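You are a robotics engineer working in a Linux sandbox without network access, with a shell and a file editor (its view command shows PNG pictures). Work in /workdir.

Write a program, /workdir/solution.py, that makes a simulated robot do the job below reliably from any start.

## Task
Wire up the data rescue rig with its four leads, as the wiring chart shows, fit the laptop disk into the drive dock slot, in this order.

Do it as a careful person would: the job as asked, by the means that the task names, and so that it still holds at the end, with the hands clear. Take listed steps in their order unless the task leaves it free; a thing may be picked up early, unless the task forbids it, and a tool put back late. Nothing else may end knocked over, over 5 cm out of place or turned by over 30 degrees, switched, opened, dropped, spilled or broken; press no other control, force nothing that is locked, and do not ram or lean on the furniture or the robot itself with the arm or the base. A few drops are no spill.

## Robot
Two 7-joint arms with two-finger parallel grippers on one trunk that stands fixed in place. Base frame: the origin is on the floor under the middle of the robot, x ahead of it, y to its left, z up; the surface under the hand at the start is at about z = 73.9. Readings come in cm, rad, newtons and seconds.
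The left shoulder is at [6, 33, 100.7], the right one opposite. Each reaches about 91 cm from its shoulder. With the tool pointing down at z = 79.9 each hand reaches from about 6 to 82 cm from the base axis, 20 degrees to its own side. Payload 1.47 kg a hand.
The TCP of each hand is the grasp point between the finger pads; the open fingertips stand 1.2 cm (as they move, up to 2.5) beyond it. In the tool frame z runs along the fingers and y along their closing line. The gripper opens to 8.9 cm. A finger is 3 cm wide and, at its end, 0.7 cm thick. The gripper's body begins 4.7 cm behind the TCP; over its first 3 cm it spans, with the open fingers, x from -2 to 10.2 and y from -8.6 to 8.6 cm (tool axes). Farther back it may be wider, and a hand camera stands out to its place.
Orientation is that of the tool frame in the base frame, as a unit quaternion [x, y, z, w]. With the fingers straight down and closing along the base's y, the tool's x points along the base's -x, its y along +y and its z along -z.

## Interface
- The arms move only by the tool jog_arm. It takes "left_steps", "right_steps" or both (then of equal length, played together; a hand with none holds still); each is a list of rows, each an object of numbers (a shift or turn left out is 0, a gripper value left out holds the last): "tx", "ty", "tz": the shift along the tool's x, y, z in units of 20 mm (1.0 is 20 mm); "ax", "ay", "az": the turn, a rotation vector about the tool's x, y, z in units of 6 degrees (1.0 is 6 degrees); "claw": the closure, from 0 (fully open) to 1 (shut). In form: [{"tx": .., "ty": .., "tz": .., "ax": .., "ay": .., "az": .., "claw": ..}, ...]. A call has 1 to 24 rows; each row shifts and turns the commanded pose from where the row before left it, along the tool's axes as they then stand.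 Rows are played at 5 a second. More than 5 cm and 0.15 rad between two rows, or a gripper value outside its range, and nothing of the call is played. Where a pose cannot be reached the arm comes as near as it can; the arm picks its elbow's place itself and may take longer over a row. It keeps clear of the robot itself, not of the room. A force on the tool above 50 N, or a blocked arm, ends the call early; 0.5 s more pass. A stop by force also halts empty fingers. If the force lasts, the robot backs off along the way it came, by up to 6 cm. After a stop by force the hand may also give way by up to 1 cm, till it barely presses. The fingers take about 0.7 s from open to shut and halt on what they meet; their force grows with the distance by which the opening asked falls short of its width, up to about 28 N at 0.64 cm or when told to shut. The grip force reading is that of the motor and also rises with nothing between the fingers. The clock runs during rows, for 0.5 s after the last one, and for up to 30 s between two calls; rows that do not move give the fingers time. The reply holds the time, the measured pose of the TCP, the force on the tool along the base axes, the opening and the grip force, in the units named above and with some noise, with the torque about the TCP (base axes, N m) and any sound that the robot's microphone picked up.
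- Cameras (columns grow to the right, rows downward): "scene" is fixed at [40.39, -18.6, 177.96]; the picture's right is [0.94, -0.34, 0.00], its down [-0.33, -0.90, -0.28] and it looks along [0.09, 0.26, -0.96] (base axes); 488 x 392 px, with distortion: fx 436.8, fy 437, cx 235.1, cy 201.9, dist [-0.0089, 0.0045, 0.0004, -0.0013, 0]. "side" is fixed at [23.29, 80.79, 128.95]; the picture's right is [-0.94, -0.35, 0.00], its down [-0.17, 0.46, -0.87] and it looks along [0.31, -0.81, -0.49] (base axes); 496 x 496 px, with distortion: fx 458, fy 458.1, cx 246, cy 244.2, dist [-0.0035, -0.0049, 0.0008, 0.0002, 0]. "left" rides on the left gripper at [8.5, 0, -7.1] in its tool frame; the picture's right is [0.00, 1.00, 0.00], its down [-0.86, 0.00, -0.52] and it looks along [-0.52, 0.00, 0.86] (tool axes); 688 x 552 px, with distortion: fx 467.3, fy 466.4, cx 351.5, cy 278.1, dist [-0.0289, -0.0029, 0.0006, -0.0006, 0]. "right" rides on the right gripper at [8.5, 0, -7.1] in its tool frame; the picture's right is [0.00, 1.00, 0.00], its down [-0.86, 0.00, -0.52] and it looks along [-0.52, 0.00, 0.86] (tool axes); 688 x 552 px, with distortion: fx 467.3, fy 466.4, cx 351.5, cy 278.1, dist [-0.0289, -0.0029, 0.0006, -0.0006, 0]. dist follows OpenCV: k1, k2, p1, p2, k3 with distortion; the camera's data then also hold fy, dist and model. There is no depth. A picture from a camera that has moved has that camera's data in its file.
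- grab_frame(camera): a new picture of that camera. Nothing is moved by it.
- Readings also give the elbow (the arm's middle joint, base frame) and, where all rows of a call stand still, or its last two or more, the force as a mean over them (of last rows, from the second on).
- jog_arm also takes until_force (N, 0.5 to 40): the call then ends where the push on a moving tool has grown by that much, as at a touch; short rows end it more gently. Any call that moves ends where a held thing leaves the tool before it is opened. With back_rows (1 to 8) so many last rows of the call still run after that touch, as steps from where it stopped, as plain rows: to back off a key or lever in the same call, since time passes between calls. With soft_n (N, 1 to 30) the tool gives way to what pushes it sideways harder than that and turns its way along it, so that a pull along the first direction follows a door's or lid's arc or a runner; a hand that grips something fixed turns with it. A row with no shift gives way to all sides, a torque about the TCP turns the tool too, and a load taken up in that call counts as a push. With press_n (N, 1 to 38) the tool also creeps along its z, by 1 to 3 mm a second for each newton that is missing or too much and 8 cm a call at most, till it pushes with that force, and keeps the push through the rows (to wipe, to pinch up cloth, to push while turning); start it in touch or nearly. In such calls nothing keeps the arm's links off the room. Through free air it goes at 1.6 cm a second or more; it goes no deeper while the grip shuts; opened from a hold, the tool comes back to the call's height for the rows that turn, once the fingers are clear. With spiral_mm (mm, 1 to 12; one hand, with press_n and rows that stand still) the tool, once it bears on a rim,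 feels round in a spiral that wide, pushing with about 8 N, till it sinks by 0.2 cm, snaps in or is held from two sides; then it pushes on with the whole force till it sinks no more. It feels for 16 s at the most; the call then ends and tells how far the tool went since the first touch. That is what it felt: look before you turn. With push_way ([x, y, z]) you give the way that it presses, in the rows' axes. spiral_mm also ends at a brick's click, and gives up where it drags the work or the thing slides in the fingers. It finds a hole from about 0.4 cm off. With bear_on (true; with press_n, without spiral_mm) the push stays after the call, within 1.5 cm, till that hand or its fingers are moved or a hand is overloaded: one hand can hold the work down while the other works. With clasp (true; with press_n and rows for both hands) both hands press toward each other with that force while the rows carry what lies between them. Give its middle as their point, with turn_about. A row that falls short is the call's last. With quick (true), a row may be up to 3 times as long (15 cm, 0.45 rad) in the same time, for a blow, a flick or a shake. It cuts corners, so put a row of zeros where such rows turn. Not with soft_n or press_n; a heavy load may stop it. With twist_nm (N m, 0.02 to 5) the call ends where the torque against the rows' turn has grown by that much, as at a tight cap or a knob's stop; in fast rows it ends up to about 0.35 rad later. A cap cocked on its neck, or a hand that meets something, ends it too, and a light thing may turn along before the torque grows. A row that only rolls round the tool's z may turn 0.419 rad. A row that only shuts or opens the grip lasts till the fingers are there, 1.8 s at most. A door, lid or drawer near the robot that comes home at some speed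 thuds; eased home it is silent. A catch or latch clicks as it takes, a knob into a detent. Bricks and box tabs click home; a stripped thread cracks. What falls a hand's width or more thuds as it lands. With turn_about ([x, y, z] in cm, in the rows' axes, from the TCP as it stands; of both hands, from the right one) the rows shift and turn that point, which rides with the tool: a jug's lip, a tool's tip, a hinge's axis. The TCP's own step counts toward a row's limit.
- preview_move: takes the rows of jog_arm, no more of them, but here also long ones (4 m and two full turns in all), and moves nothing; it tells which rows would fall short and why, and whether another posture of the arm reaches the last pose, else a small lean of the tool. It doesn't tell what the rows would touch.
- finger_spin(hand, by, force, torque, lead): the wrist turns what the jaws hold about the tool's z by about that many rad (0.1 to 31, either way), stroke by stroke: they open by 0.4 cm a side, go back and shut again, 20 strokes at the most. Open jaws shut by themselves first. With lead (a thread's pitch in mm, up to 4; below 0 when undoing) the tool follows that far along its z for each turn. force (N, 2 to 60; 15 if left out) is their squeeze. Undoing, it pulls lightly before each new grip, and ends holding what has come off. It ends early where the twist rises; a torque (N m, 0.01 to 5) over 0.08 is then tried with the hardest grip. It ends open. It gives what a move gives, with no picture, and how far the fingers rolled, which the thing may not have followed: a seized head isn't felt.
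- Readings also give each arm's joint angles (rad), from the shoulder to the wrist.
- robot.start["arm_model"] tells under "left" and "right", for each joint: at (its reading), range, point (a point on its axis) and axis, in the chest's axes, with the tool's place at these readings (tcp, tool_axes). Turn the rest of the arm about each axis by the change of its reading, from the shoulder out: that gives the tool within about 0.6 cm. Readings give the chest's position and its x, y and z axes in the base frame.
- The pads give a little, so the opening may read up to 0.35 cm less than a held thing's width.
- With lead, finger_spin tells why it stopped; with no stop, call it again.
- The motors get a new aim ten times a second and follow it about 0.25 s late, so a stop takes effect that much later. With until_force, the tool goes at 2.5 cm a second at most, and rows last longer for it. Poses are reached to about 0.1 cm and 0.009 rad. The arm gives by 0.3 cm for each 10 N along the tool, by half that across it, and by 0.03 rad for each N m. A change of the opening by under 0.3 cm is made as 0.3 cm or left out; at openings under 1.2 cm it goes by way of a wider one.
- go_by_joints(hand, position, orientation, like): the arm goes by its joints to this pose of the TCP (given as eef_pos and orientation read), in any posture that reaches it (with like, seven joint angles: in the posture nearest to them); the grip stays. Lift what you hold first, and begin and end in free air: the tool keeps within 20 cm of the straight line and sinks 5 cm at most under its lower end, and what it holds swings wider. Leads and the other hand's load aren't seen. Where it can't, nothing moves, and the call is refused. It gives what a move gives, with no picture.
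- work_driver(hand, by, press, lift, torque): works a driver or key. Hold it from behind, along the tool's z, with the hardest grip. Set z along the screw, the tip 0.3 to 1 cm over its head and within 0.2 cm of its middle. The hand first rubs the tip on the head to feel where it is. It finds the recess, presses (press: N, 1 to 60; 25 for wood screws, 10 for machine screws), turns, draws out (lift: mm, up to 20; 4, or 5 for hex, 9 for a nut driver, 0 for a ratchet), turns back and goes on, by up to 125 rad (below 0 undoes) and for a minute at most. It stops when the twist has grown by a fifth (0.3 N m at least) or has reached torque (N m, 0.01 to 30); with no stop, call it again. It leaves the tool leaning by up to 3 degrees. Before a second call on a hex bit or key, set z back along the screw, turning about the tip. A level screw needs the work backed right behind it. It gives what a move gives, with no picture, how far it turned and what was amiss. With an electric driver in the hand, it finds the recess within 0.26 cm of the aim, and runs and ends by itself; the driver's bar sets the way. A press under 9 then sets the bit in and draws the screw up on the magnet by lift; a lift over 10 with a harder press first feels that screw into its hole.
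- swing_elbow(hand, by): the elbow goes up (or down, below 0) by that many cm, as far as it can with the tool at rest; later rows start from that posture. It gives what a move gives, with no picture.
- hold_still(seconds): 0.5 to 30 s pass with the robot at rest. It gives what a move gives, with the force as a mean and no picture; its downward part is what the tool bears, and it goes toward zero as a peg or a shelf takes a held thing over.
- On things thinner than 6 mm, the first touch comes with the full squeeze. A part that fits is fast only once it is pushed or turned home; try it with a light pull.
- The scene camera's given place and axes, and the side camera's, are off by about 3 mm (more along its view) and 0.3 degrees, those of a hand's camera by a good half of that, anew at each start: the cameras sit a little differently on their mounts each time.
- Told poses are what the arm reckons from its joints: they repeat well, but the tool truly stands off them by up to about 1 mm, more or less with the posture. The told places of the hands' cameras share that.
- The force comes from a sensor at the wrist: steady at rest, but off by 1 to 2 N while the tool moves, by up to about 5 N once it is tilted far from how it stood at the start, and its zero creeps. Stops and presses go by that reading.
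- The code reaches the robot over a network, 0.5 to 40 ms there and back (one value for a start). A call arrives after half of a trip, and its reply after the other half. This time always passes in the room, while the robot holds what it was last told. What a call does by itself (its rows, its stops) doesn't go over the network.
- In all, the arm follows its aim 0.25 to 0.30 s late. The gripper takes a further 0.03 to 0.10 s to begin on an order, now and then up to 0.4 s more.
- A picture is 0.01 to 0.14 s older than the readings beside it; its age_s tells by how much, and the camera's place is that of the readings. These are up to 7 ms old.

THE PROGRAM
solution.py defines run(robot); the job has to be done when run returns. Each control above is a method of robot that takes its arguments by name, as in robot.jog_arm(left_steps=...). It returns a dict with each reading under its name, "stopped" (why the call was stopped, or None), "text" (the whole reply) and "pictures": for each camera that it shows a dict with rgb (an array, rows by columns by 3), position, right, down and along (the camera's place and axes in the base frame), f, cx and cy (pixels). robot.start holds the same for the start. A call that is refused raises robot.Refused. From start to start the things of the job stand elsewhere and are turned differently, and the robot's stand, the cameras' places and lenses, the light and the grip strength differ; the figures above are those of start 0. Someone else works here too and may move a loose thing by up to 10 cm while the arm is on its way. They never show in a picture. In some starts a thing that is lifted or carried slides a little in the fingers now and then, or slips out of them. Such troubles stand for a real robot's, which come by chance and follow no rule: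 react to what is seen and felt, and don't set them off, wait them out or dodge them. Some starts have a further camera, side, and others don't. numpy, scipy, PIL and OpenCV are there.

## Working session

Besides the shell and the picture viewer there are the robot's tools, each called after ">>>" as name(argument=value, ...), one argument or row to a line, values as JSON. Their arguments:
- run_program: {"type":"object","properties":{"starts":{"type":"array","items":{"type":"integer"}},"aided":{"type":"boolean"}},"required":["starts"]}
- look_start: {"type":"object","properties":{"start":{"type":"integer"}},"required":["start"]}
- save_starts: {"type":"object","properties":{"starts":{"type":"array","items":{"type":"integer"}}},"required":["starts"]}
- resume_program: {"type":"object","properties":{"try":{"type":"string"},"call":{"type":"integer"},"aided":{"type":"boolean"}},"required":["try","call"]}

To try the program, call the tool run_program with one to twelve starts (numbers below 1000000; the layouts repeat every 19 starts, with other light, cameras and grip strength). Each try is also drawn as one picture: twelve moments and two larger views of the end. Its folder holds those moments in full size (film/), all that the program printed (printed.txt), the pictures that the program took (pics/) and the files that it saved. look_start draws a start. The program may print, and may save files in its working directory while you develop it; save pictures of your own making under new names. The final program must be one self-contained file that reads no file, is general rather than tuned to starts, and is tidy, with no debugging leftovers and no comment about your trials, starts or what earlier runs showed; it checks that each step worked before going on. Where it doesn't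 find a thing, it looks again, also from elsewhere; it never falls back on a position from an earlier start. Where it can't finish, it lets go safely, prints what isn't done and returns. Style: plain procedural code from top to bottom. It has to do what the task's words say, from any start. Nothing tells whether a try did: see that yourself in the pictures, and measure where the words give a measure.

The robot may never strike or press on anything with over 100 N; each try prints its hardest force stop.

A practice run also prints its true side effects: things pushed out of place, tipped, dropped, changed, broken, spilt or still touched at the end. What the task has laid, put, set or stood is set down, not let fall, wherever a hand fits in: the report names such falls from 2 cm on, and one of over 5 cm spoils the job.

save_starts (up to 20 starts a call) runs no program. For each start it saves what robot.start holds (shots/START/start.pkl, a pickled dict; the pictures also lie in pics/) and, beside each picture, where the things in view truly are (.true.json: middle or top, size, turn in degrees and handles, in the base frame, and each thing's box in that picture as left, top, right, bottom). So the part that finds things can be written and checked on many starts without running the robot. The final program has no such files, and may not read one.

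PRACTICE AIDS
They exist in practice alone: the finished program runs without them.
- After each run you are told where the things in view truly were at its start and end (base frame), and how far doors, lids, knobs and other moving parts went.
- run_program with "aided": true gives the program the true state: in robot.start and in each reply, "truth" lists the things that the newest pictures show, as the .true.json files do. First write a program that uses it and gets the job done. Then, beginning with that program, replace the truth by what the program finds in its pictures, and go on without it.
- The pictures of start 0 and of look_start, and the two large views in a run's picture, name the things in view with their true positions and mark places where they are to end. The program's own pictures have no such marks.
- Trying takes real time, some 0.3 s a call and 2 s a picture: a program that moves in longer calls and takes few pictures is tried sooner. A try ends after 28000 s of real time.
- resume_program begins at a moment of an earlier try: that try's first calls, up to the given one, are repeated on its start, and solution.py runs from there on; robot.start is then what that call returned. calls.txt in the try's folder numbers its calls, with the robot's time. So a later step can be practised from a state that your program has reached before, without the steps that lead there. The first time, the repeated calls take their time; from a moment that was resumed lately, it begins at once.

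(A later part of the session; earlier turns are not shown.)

>>> run_program(
  starts=[186,187,188,189,190,191,192,193,194,195,196,197],
)

```text
start 186: the program ran to its end; ended at 607 s after 470 calls; force stops 0; side effects: none; picture: runs/039_start186/film.png
truly, at the start (base frame, cm): red power lead middle [34.8, 29.2, 73.4]; red power plug middle [44.7, 24.6, 73.7], turned -128.0 degrees; red power plug middle [41.6, 20.7, 73.7], turned -128.0 degrees; blue data lead middle [41.8, 8.7, 73.3]; blue data plug middle [51.8, 13.1, 73.6], turned -79.0 degrees; blue data plug middle [52.7, 8.2, 73.6], turned -79.0 degrees; yellow network lead middle [31.5, -1.4, 73.4]; yellow network plug middle [42.7, -0.9, 73.8], turned -100.0 degrees; yellow network plug middle [41.7, -5.8, 73.8], turned -100.0 degrees; black video lead middle [30.0, -28.5, 73.3]; black video plug middle [41.0, -19.5, 73.6], turned -71.0 degrees; black video plug middle [44.2, -29.0, 73.6], turned -71.0 degrees; laptop disk middle [46.7, 39.8, 78.8], turned -24.0 degrees; drive dock slot top [63.6, 20.3, 77.5], turned -90.0 degrees; drive stand middle [46.7, 39.8, 74.4], turned -24.0 degrees; return label middle [44.1, 64.8, 80.6], turned -90.0 degrees
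truly, at the end (base frame, cm): red power lead middle [47.0, 28.7, 75.5]; red power plug middle [57.1, 34.3, 77.5], turned -90.0 degrees; red power plug middle [57.1, 23.1, 77.6], turned -90.0 degrees; blue data lead middle [46.9, 12.6, 75.6]; blue data plug middle [57.1, 17.5, 77.6], turned -90.0 degrees; blue data plug middle [57.1, 7.6, 77.5], turned -90.0 degrees; yellow network lead middle [47.1, -13.8, 75.5]; yellow network plug middle [57.3, -8.0, 77.6], turned -90.0 degrees; yellow network plug middle [57.4, -19.7, 77.6], turned -90.0 degrees; black video lead middle [46.9, -18.8, 75.6]; black video plug middle [57.1, -2.8, 77.6], turned -90.0 degrees; black video plug middle [57.2, -34.7, 77.5], turned -90.0 degrees; laptop disk middle [63.6, 20.3, 82.5], turned -90.0 degrees; drive dock slot top [63.6, 20.3, 77.5], turned -90.0 degrees; drive stand middle [46.6, 39.8, 74.4], turned -24.0 degrees; return label middle [44.1, 64.8, 80.6], turned -90.0 degrees

start 187: the program ran to its end; ended at 549 s after 449 calls; force stops 0; side effects: none; picture: runs/039_start187/film.png
truly, at the start (base frame, cm): red power lead middle [44.4, 20.7, 74.2]; red power plug middle [52.4, 28.1, 74.5], turned -61.0 degrees; red power plug middle [54.9, 23.7, 74.5], turned -61.0 degrees; blue data lead middle [42.4, 7.4, 74.2]; blue data plug middle [53.2, 6.1, 74.4], turned -110.0 degrees; blue data plug middle [51.5, 1.4, 74.4], turned -110.0 degrees; yellow network lead middle [38.7, -7.1, 74.2]; yellow network plug middle [49.5, -4.3, 74.6], turned -88.0 degrees; yellow network plug middle [49.6, -9.3, 74.6], turned -88.0 degrees; black video lead middle [41.8, -26.9, 74.2]; black video plug middle [55.0, -21.6, 74.5], turned -89.0 degrees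; black video plug middle [55.2, -31.6, 74.5], turned -89.0 degrees; laptop disk middle [54.1, 40.6, 79.6], turned -16.0 degrees; drive dock slot top [67.7, 16.0, 78.3], turned -92.0 degrees; drive stand middle [54.1, 40.6, 75.3], turned -16.0 degrees
truly, at the end (base frame, cm): red power lead middle [51.5, 24.9, 76.4]; red power plug middle [61.7, 30.2, 78.4], turned -92.0 degrees; red power plug middle [61.3, 19.0, 78.4], turned -92.0 degrees; blue data lead middle [50.8, 8.8, 76.5]; blue data plug middle [61.1, 13.4, 78.4], turned -92.0 degrees; blue data plug middle [60.8, 3.5, 78.4], turned -92.0 degrees; yellow network lead middle [50.0, -17.5, 76.4]; yellow network plug middle [60.5, -12.1, 78.4], turned -92.0 degrees; yellow network plug middle [60.1, -23.8, 78.4], turned -92.0 degrees; black video lead middle [49.6, -22.5, 76.4]; black video plug middle [60.4, -6.9, 78.4], turned -92.0 degrees; black video plug middle [59.3, -38.8, 78.4], turned -92.0 degrees; laptop disk middle [67.6, 16.0, 83.3], turned -92.0 degrees; drive dock slot top [67.7, 16.0, 78.3], turned -92.0 degrees; drive stand middle [54.1, 40.6, 75.3], turned -16.0 degrees; return label middle [49.8, 61.1, 81.5], turned -92.0 degrees

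start 188: the program ran to its end; ended at 586 s after 470 calls; force stops 0; side effects: none; picture: runs/039_start188/film.png
truly, at the start (base frame, cm): red power lead middle [42.2, 20.0, 74.3]; red power plug middle [52.3, 24.2, 74.6], turned -81.0 degrees; red power plug middle [53.1, 19.2, 74.6], turned -81.0 degrees; blue data lead middle [45.1, 1.4, 74.2]; blue data plug middle [55.5, -1.9, 74.5], turned -120.0 degrees; blue data plug middle [53.0, -6.2, 74.5], turned -120.0 degrees; yellow network lead middle [43.3, -7.2, 74.3]; yellow network plug middle [53.5, -11.6, 74.7], turned -127.0 degrees; yellow network plug middle [50.5, -15.6, 74.7], turned -126.0 degrees; black video lead middle [30.8, -41.2, 74.2]; black video plug middle [39.1, -29.7, 74.5], turned -57.0 degrees; black video plug middle [44.6, -38.1, 74.5], turned -57.0 degrees; laptop disk middle [49.5, 33.5, 79.7], turned 12.0 degrees; drive dock slot top [67.0, 9.8, 78.4], turned -91.0 degrees; drive stand middle [49.5, 33.5, 75.3], turned 12.0 degrees; return label middle [48.4, 54.6, 81.5], turned -91.0 degrees
truly, at the end (base frame, cm): red power lead middle [50.6, 18.5, 76.5]; red power plug middle [60.8, 23.9, 78.5], turned -91.0 degrees; red power plug middle [60.6, 12.7, 78.5], turned -91.0 degrees; blue data lead middle [50.2, 2.3, 76.5]; blue data plug middle [60.5, 7.1, 78.4], turned -91.0 degrees; blue data plug middle [60.3, -2.8, 78.5], turned -91.0 degrees; yellow network lead middle [49.9, -24.0, 76.4]; yellow network plug middle [60.2, -18.4, 78.5], turned -91.0 degrees; yellow network plug middle [60.0, -30.1, 78.5], turned -91.0 degrees; black video lead middle [49.6, -29.0, 76.5]; black video plug middle [60.1, -13.2, 78.5], turned -91.0 degrees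; black video plug middle [59.6, -45.1, 78.5], turned -91.0 degrees; laptop disk middle [67.0, 9.7, 83.4], turned -91.0 degrees; drive dock slot top [67.0, 9.8, 78.4], turned -91.0 degrees; return label middle [48.4, 54.6, 81.5], turned -91.0 degrees; drive stand middle [49.5, 33.5, 75.3], turned 12.0 degrees

start 189: the program ran to its end; ended at 705 s after 542 calls; force stops 0; side effects: none; picture: runs/039_start189/film.png
truly, at the start (base frame, cm): red power lead middle [50.1, 24.2, 73.7]; red power plug middle [61.2, 25.8, 74.0], turned -112.0 degrees; red power plug middle [59.3, 21.2, 74.0], turned -112.0 degrees; blue data lead middle [45.8, 5.8, 73.6]; blue data plug middle [56.7, 6.2, 73.9], turned -101.0 degrees; blue data plug middle [55.7, 1.3, 73.9], turned -101.0 degrees; yellow network lead middle [42.6, -7.8, 73.7]; yellow network plug middle [53.5, -5.6, 74.1], turned -92.0 degrees; yellow network plug middle [53.4, -10.6, 74.1], turned -91.0 degrees; black video lead middle [28.8, -20.0, 73.4]; black video plug middle [43.0, -19.0, 73.9], turned -106.0 degrees; black video plug middle [40.2, -28.6, 73.9], turned -106.0 degrees; laptop disk middle [50.3, 31.3, 79.1], turned -44.0 degrees; drive dock slot top [69.5, 9.3, 77.8], turned -97.0 degrees; drive stand middle [50.3, 31.3, 74.7], turned -44.0 degrees
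truly, at the end (base frame, cm): red power lead middle [54.4, 17.7, 75.9]; red power plug middle [64.8, 24.0, 77.9], turned -97.0 degrees; red power plug middle [63.4, 12.9, 77.9], turned -97.0 degrees; blue data lead middle [52.0, 3.6, 75.8]; blue data plug middle [62.7, 7.3, 77.8], turned -97.0 degrees; blue data plug middle [61.6, -2.5, 77.8], turned -97.0 degrees; yellow network lead middle [49.0, -22.7, 75.8]; yellow network plug middle [59.9, -18.0, 77.9], turned -97.0 degrees; yellow network plug middle [58.5, -29.6, 77.9], turned -97.0 degrees; black video lead middle [48.2, -27.5, 75.9]; black video plug middle [60.3, -12.8, 77.9], turned -97.0 degrees; black video plug middle [56.5, -44.5, 77.8], turned -97.0 degrees; laptop disk middle [69.4, 9.3, 82.8], turned -97.0 degrees; drive dock slot top [69.5, 9.3, 77.8], turned -97.0 degrees; drive stand middle [50.2, 31.3, 74.7], turned -44.0 degrees; label feeder middle [60.6, 55.2, 77.1], turned -97.0 degrees

start 190: the program ran to its end; ended at 644 s after 490 calls; force stops 0; side effects: none; picture: runs/039_start190/film.png
truly, at the start (base frame, cm): red power lead middle [38.6, 25.1, 73.7]; red power plug middle [47.1, 32.0, 73.9], turned -64.0 degrees; red power plug middle [49.3, 27.5, 73.9], turned -64.0 degrees; blue data lead middle [42.6, 2.2, 73.8]; blue data plug middle [51.8, 8.0, 73.8], turned -71.0 degrees; blue data plug middle [53.5, 3.3, 73.9], turned -70.0 degrees; yellow network lead middle [46.4, -0.9, 73.7]; yellow network plug middle [57.5, -3.9, 74.0], turned -118.0 degrees; yellow network plug middle [54.2, -8.3, 74.0], turned -115.0 degrees; black video lead middle [34.6, -23.2, 73.6]; black video plug middle [46.8, -16.0, 73.9], turned -80.0 degrees;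 black video plug middle [48.5, -25.8, 73.9], turned -80.0 degrees; laptop disk middle [43.0, 40.7, 79.1], turned -14.0 degrees; drive dock slot top [67.4, 23.0, 77.8], turned -89.0 degrees; drive stand middle [43.0, 40.7, 74.7], turned -14.0 degrees; return label middle [46.9, 67.0, 80.9], turned -89.0 degrees
truly, at the end (base frame, cm): red power lead middle [50.7, 31.0, 75.9]; red power plug middle [60.6, 36.9, 77.9], turned -88.0 degrees; red power plug middle [60.9, 25.7, 77.8], turned -88.0 degrees; blue data lead middle [51.0, 14.8, 75.9]; blue data plug middle [61.0, 20.1, 77.8], turned -89.0 degrees; blue data plug middle [61.3, 10.2, 77.8], turned -89.0 degrees; yellow network lead middle [51.8, -11.5, 75.8]; yellow network plug middle [61.9, -5.4, 77.8], turned -88.0 degrees; yellow network plug middle [62.2, -17.1, 77.8], turned -89.0 degrees; black video lead middle [51.7, -16.4, 75.9]; black video plug middle [61.6, -0.2, 77.8], turned -88.0 degrees; black video plug middle [62.4, -32.1, 77.8], turned -89.0 degrees; laptop disk middle [67.4, 23.0, 82.7], turned -88.0 degrees; drive dock slot top [67.4, 23.0, 77.8], turned -89.0 degrees; drive stand middle [43.0, 40.7, 74.7], turned -14.0 degrees; return label middle [46.9, 67.0, 80.9], turned -89.0 degrees

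start 191: the program ran to its end; ended at 570 s after 454 calls; force stops 0; side effects: none; picture: runs/039_start191/film.png
truly, at the start (base frame, cm): red power lead middle [35.7, 11.8, 73.8]; red power plug middle [46.6, 11.6, 74.0], turned -104.0 degrees; red power plug middle [45.3, 6.7, 74.0], turned -104.0 degrees; blue data lead middle [42.4, 3.0, 73.7]; blue data plug middle [52.3, -1.7, 73.9], turned -128.0 degrees; blue data plug middle [49.2, -5.6, 73.9], turned -128.0 degrees; yellow network lead middle [32.5, -26.4, 73.8]; yellow network plug middle [43.4, -24.2, 74.1], turned -92.0 degrees; yellow network plug middle [43.2, -29.2, 74.1], turned -92.0 degrees; black video lead middle [28.9, -44.8, 73.7]; black video plug middle [39.0, -34.9, 74.0], turned -66.0 degrees; black video plug middle [43.0, -44.1, 74.0], turned -66.0 degrees; laptop disk middle [55.6, 27.5, 79.1], turned -26.0 degrees; drive dock slot top [64.3, 1.3, 77.8], turned -92.0 degrees; drive stand middle [55.6, 27.5, 74.8], turned -26.0 degrees; wiring chart middle [83.2, -14.1, 90.5], turned -91.0 degrees
truly, at the end (base frame, cm): red power lead middle [48.1, 10.4, 75.9]; red power plug middle [58.5, 15.6, 77.9], turned -92.0 degrees; red power plug middle [58.0, 4.4, 77.9], turned -92.0 degrees; blue data lead middle [47.3, -5.7, 75.9]; blue data plug middle [57.7, -1.2, 77.9], turned -92.0 degrees; blue data plug middle [57.3, -11.1, 77.9], turned -93.0 degrees; yellow network lead middle [46.3, -32.1, 75.8]; yellow network plug middle [56.8, -26.7, 77.9], turned -92.0 degrees; yellow network plug middle [56.3, -38.4, 77.9], turned -93.0 degrees; black video lead middle [45.9, -37.0, 75.9]; black video plug middle [56.8, -21.5, 77.9], turned -92.0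 degrees; black video plug middle [55.5, -53.4, 77.9], turned -93.0 degrees; laptop disk middle [64.3, 1.3, 82.8], turned -92.0 degrees; drive dock slot top [64.3, 1.3, 77.8], turned -92.0 degrees; return label middle [46.8, 46.6, 81.0], turned -92.0 degrees; label feeder middle [51.9, 46.4, 77.2], turned -92.0 degrees

start 192: the program ran to its end; ended at 646 s after 498 calls; force stops 0; side effects: none; picture: runs/039_start192/film.png
truly, at the start (base frame, cm): red power lead middle [37.8, 4.1, 73.9]; red power plug middle [46.3, 10.9, 74.2], turned -65.0 degrees; red power plug middle [48.4, 6.3, 74.2], turned -67.0 degrees; blue data lead middle [38.9, -5.6, 73.9]; blue data plug middle [48.4, 0.4, 74.1], turned -69.0 degrees; blue data plug middle [49.5, -4.3, 74.1], turned -69.0 degrees; yellow network lead middle [38.4, -30.5, 73.9]; yellow network plug middle [48.6, -26.0, 74.3], turned -79.0 degrees; yellow network plug middle [49.5, -31.0, 74.3], turned -79.0 degrees; black video lead middle [26.9, -37.1, 73.9]; black video plug middle [41.1, -36.0, 74.1], turned -107.0 degrees; black video plug middle [38.2, -45.6, 74.1], turned -106.0 degrees; laptop disk middle [55.5, 27.6, 79.3], turned 19.0 degrees; drive dock slot top [65.5, 4.2, 78.0], turned -96.0 degrees; drive stand middle [55.5, 27.6, 74.9], turned 19.0 degrees; return label middle [51.2, 50.5, 81.1], turned -96.0 degrees
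truly, at the end (base frame, cm): red power lead middle [50.0, 14.3, 76.0]; red power plug middle [60.7, 18.8, 78.1], turned -96.0 degrees; red power plug middle [59.5, 7.7, 78.1], turned -97.0 degrees; blue data lead middle [48.1, -1.6, 76.1]; blue data plug middle [58.8, 2.1, 78.1], turned -96.0 degrees; blue data plug middle [57.7, -7.8, 78.1], turned -97.0 degrees; yellow network lead middle [45.3, -27.9, 76.0]; yellow network plug middle [56.1, -23.3, 78.1], turned -96.0 degrees; yellow network plug middle [54.8, -34.9, 78.1], turned -97.0 degrees; black video lead middle [44.5, -32.8, 76.1]; black video plug middle [56.5, -18.1, 78.1], turned -96.0 degrees; black video plug middle [53.0, -49.8, 78.1], turned -97.0 degrees; laptop disk middle [65.5, 4.1, 83.0], turned -96.0 degrees; drive dock slot top [65.5, 4.2, 78.0], turned -96.0 degrees; return label middle [51.2, 50.5, 81.1], turned -96.0 degrees; drive stand middle [55.5, 27.6, 74.9], turned 20.0 degrees

start 193: the program ran to its end; ended at 590 s after 464 calls; force stops 0; side effects: none; picture: runs/039_start193/film.png
truly, at the start (base frame, cm): red power lead middle [42.1, 28.7, 73.6]; red power plug middle [52.1, 24.4, 73.9], turned -127.0 degrees; red power plug middle [49.1, 20.4, 73.9], turned -127.0 degrees; blue data lead middle [41.9, 8.6, 73.6]; blue data plug middle [51.8, 13.2, 73.8], turned -78.0 degrees; blue data plug middle [52.9, 8.3, 73.8], turned -78.0 degrees; yellow network lead middle [38.9, -6.2, 73.6]; yellow network plug middle [49.3, -2.4, 74.0], turned -83.0 degrees; yellow network plug middle [49.9, -7.4, 74.0], turned -83.0 degrees; black video lead middle [27.3, -24.4, 73.4]; black video plug middle [41.5, -24.6, 73.8], turned -112.0 degrees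; black video plug middle [37.8, -34.0, 73.8], turned -111.0 degrees; laptop disk middle [56.8, 40.3, 79.0], turned 24.0 degrees; drive dock slot top [66.4, 12.1, 77.7], turned -94.0 degrees; drive stand middle [56.8, 40.3, 74.7], turned 24.0 degrees; wiring chart middle [86.5, -9.9, 90.4], turned -93.0 degrees
truly, at the end (base frame, cm): red power lead middle [50.6, 21.7, 75.8]; red power plug middle [61.1, 26.5, 77.8], turned -94.0 degrees; red power plug middle [60.2, 15.4, 77.8], turned -94.0 degrees; blue data lead middle [49.2, 5.7, 75.8]; blue data plug middle [59.8, 9.8, 77.8], turned -94.0 degrees; blue data plug middle [59.0, 0.0, 77.8], turned -94.0 degrees; yellow network lead middle [47.3, -20.6, 75.7]; yellow network plug middle [58.0, -15.7, 77.8], turned -94.0 degrees; yellow network plug middle [57.1, -27.3, 77.8], turned -95.0 degrees; black video lead middle [46.7, -25.5, 75.8]; black video plug middle [58.2, -10.4, 77.8], turned -94.0 degrees; black video plug middle [55.7, -42.2, 77.8], turned -95.0 degrees; laptop disk middle [66.4, 12.0, 82.7], turned -94.0 degrees; drive dock slot top [66.4, 12.1, 77.7], turned -94.0 degrees; return label middle [50.6, 58.0, 80.8], turned -94.0 degrees; drive stand middle [56.8, 40.3, 74.7], turned 24.0 degrees

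start 194: the program ran to its end; ended at 617 s after 488 calls; force stops 0; side effects: none; picture: runs/039_start194/film.png
truly, at the start (base frame, cm): red power lead middle [39.0, 23.2, 74.2]; red power plug middle [49.8, 21.8, 74.5], turned -111.0 degrees; red power plug middle [48.0, 17.1, 74.5], turned -111.0 degrees; blue data lead middle [45.4, -4.0, 74.2]; blue data plug middle [56.3, -3.4, 74.4], turned -100.0 degrees; blue data plug middle [55.4, -8.3, 74.4], turned -100.0 degrees; yellow network lead middle [45.9, -15.9, 74.3]; yellow network plug middle [57.0, -17.0, 74.6], turned -109.0 degrees; yellow network plug middle [55.4, -21.7, 74.6], turned -109.0 degrees; black video lead middle [44.3, -41.5, 74.2]; black video plug middle [51.9, -29.5, 74.5], turned -53.0 degrees; black video plug middle [57.9, -37.5, 74.5], turned -53.0 degrees; laptop disk middle [40.1, 33.6, 79.7], turned -24.0 degrees; drive dock slot top [65.2, 11.4, 78.3], turned -85.0 degrees; drive stand middle [40.1, 33.6, 75.3], turned -24.0 degrees; return label middle [42.1, 54.1, 81.5], turned -85.0 degrees
truly, at the end (base frame, cm): red power lead middle [48.0, 18.4, 76.4]; red power plug middle [57.6, 24.8, 78.4], turned -85.0 degrees; red power plug middle [58.5, 13.7, 78.4], turned -85.0 degrees; blue data lead middle [49.2, 2.3, 76.5]; blue data plug middle [59.0, 8.1, 78.4], turned -85.0 degrees; blue data plug middle [59.8, -1.8, 78.4], turned -85.0 degrees; yellow network lead middle [51.6, -24.0, 76.4]; yellow network plug middle [61.4, -17.3, 78.4], turned -85.0 degrees; yellow network plug middle [62.4, -29.0, 78.4], turned -85.0 degrees; black video lead middle [51.8, -28.9, 76.5]; black video plug middle [60.7, -12.1, 78.4], turned -85.0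 degrees; black video plug middle [63.4, -43.9, 78.4], turned -85.0 degrees; laptop disk middle [65.2, 11.4, 83.3], turned -85.0 degrees; drive dock slot top [65.2, 11.4, 78.3], turned -85.0 degrees; drive stand middle [40.2, 33.6, 75.3], turned -24.0 degrees; return label middle [42.1, 54.1, 81.5], turned -85.0 degrees

start 195: the program ran to its end; ended at 595 s after 512 calls; force stops 0; side effects: none; picture: runs/039_start195/film.png
truly, at the start (base frame, cm): red power lead middle [42.1, 17.3, 73.7]; red power plug middle [52.1, 21.6, 74.0], turned -80.0 degrees; red power plug middle [52.9, 16.7, 74.0], turned -80.0 degrees; blue data lead middle [39.4, -8.9, 73.6]; blue data plug middle [49.3, -4.3, 73.9], turned -78.0 degrees; blue data plug middle [50.3, -9.2, 73.9], turned -78.0 degrees; yellow network lead middle [37.1, -25.3, 73.7]; yellow network plug middle [47.8, -22.4, 74.1], turned -88.0 degrees; yellow network plug middle [48.0, -27.4, 74.1], turned -88.0 degrees; black video lead middle [35.1, -40.9, 73.6]; black video plug middle [48.3, -35.7, 73.9], turned -89.0 degrees; black video plug middle [48.4, -45.7, 73.9], turned -89.0 degrees; laptop disk middle [38.0, 29.4, 79.1], turned -22.0 degrees; drive dock slot top [64.2, 8.6, 77.8], turned -94.0 degrees; drive stand middle [38.0, 29.4, 74.7], turned -22.0 degrees; return label middle [47.8, 54.3, 80.9], turned -94.0 degrees
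truly, at the end (base frame, cm): red power lead middle [48.3, 18.1, 75.8]; red power plug middle [58.7, 23.0, 77.9], turned -94.0 degrees; red power plug middle [58.0, 11.9, 77.8], turned -94.0 degrees; blue data lead middle [47.1, 2.0, 75.9]; blue data plug middle [57.6, 6.3, 77.8], turned -94.0 degrees; blue data plug middle [56.9, -3.6, 77.9], turned -94.0 degrees; yellow network lead middle [45.5, -24.3, 75.8]; yellow network plug middle [56.1, -19.2, 77.9], turned -93.0 degrees; yellow network plug middle [55.4, -30.8, 77.9], turned -94.0 degrees; black video lead middle [45.0, -29.3, 75.9]; black video plug middle [56.3, -14.0, 77.9], turned -93.0 degrees; black video plug middle [54.2, -45.8, 77.8], turned -94.0 degrees; laptop disk middle [64.2, 8.6, 82.8], turned -94.0 degrees; drive dock slot top [64.2, 8.6, 77.8], turned -94.0 degrees; drive stand middle [38.1, 29.4, 74.7], turned -22.0 degrees; return label middle [47.8, 54.3, 80.9], turned -94.0 degrees

start 196: the program ran to its end; ended at 593 s after 473 calls; force stops 0; side effects: none; picture: runs/039_start196/film.png
truly, at the start (base frame, cm): red power lead middle [48.3, 22.8, 73.8]; red power plug middle [58.5, 26.7, 74.1], turned -82.0 degrees; red power plug middle [59.2, 21.8, 74.1], turned -82.0 degrees; blue data lead middle [47.6, 5.6, 73.7]; blue data plug middle [57.3, 0.6, 74.0], turned -131.0 degrees; blue data plug middle [54.0, -3.2, 74.0], turned -131.0 degrees; yellow network lead middle [44.9, -15.0, 73.8]; yellow network plug middle [55.8, -12.7, 74.2], turned -92.0 degrees; yellow network plug middle [55.7, -17.7, 74.2], turned -91.0 degrees; black video lead middle [34.0, -26.7, 73.7]; black video plug middle [48.0, -24.3, 74.0], turned -101.0 degrees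; black video plug middle [46.1, -34.2, 74.0], turned -101.0 degrees; laptop disk middle [50.8, 39.2, 79.2], turned 5.0 degrees; drive dock slot top [72.3, 13.3, 77.9], turned -97.0 degrees; drive stand middle [50.8, 39.2, 74.8], turned 5.0 degrees; return label middle [58.3, 59.8, 81.0], turned -97.0 degrees
truly, at the end (base frame, cm): red power lead middle [56.9, 23.5, 75.9]; red power plug middle [67.5, 27.9, 78.0], turned -97.0 degrees; red power plug middle [66.2, 16.8, 78.0], turned -97.0 degrees; blue data lead middle [54.8, 7.5, 76.0]; blue data plug middle [65.5, 11.3, 78.0], turned -96.0 degrees; blue data plug middle [64.4, 1.4, 78.0], turned -97.0 degrees; yellow network lead middle [51.8, -18.6, 75.9]; yellow network plug middle [62.7, -14.1, 78.0], turned -97.0 degrees; yellow network plug middle [61.3, -25.7, 78.0], turned -97.0 degrees; black video lead middle [51.0, -23.5, 76.0]; black video plug middle [63.1, -8.9, 78.0], turned -97.0 degrees; black video plug middle [59.3, -40.6, 78.0], turned -97.0 degrees; laptop disk middle [72.2, 13.3, 82.9], turned -97.0 degrees; drive dock slot top [72.3, 13.3, 77.9], turned -97.0 degrees; drive stand middle [50.8, 39.2, 74.8], turned 5.0 degrees; return label middle [58.3, 59.8, 81.0], turned -97.0 degrees
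truly, parts that move: teal mailer right inner wall turns from 90 (shut) to 0 (open) degrees: -0 at the start, -0 to -0 on the way, -0 at the end

start 197: the program ran to its end; ended at 683 s after 540 calls; force stops 0; side effects: none; picture: runs/039_start197/film.png
truly, at the start (base frame, cm): red power lead middle [39.2, 9.9, 73.9]; red power plug middle [49.8, 12.4, 74.1], turned -90.0 degrees; red power plug middle [49.8, 7.4, 74.1], turned -90.0 degrees; blue data lead middle [53.5, 5.6, 73.8]; blue data plug middle [61.9, 12.9, 74.0], turned -66.0 degrees; blue data plug middle [63.9, 8.3, 74.0], turned -66.0 degrees; yellow network lead middle [56.7, -21.4, 73.9]; yellow network plug middle [64.2, -13.2, 74.2], turned -56.0 degrees; yellow network plug middle [67.0, -17.4, 74.2], turned -56.0 degrees; black video lead middle [46.8, -38.4, 73.8]; black video plug middle [55.9, -27.5, 74.1], turned -61.0 degrees; black video plug middle [60.8, -36.2, 74.1], turned -61.0 degrees; laptop disk middle [49.9, 32.0, 79.3], turned 35.0 degrees; drive dock slot top [73.9, 11.8, 78.0], turned -84.0 degrees; drive stand middle [49.9, 32.0, 74.9], turned 35.0 degrees
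truly, at the end (base frame, cm): red power lead middle [56.5, 18.2, 76.0]; red power plug middle [65.9, 24.9, 78.0], turned -83.0 degrees; red power plug middle [67.2, 13.8, 78.0], turned -84.0 degrees; blue data lead middle [58.3, 1.7, 76.1]; blue data plug middle [67.8, 8.2, 78.0], turned -83.0 degrees; blue data plug middle [68.9, -1.6, 78.0], turned -84.0 degrees; yellow network lead middle [61.3, -24.0, 76.0]; yellow network plug middle [70.9, -17.1, 78.1], turned -83.0 degrees; yellow network plug middle [72.2, -28.7, 78.0], turned -84.0 degrees; black video lead middle [61.7, -28.9, 76.1]; black video plug middle [70.1, -11.9, 78.0], turned -83.0 degrees; black video plug middle [73.7, -43.6, 78.0], turned -84.0 degrees; laptop disk middle [73.8, 11.7, 82.9], turned -84.0 degrees; drive dock slot top [73.9, 11.8, 78.0], turned -84.0 degrees; return label middle [49.6, 53.8, 81.1], turned -84.0 degrees; drive stand middle [49.9, 32.0, 74.9], turned 35.0 degrees
```

```bash
cd /workdir && for d in runs/039_*; do echo "== $d"; cat $d/printed.txt; done; ls runs/039_start186
```

```text
== runs/039_start186
== runs/039_start187
== runs/039_start188
== runs/039_start189
== runs/039_start190
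== runs/039_start191
== runs/039_start192
== runs/039_start193
== runs/039_start194
== runs/039_start195
== runs/039_start196
== runs/039_start197
calls.txt
film
film.png
pics
printed.txt
solution.py
```

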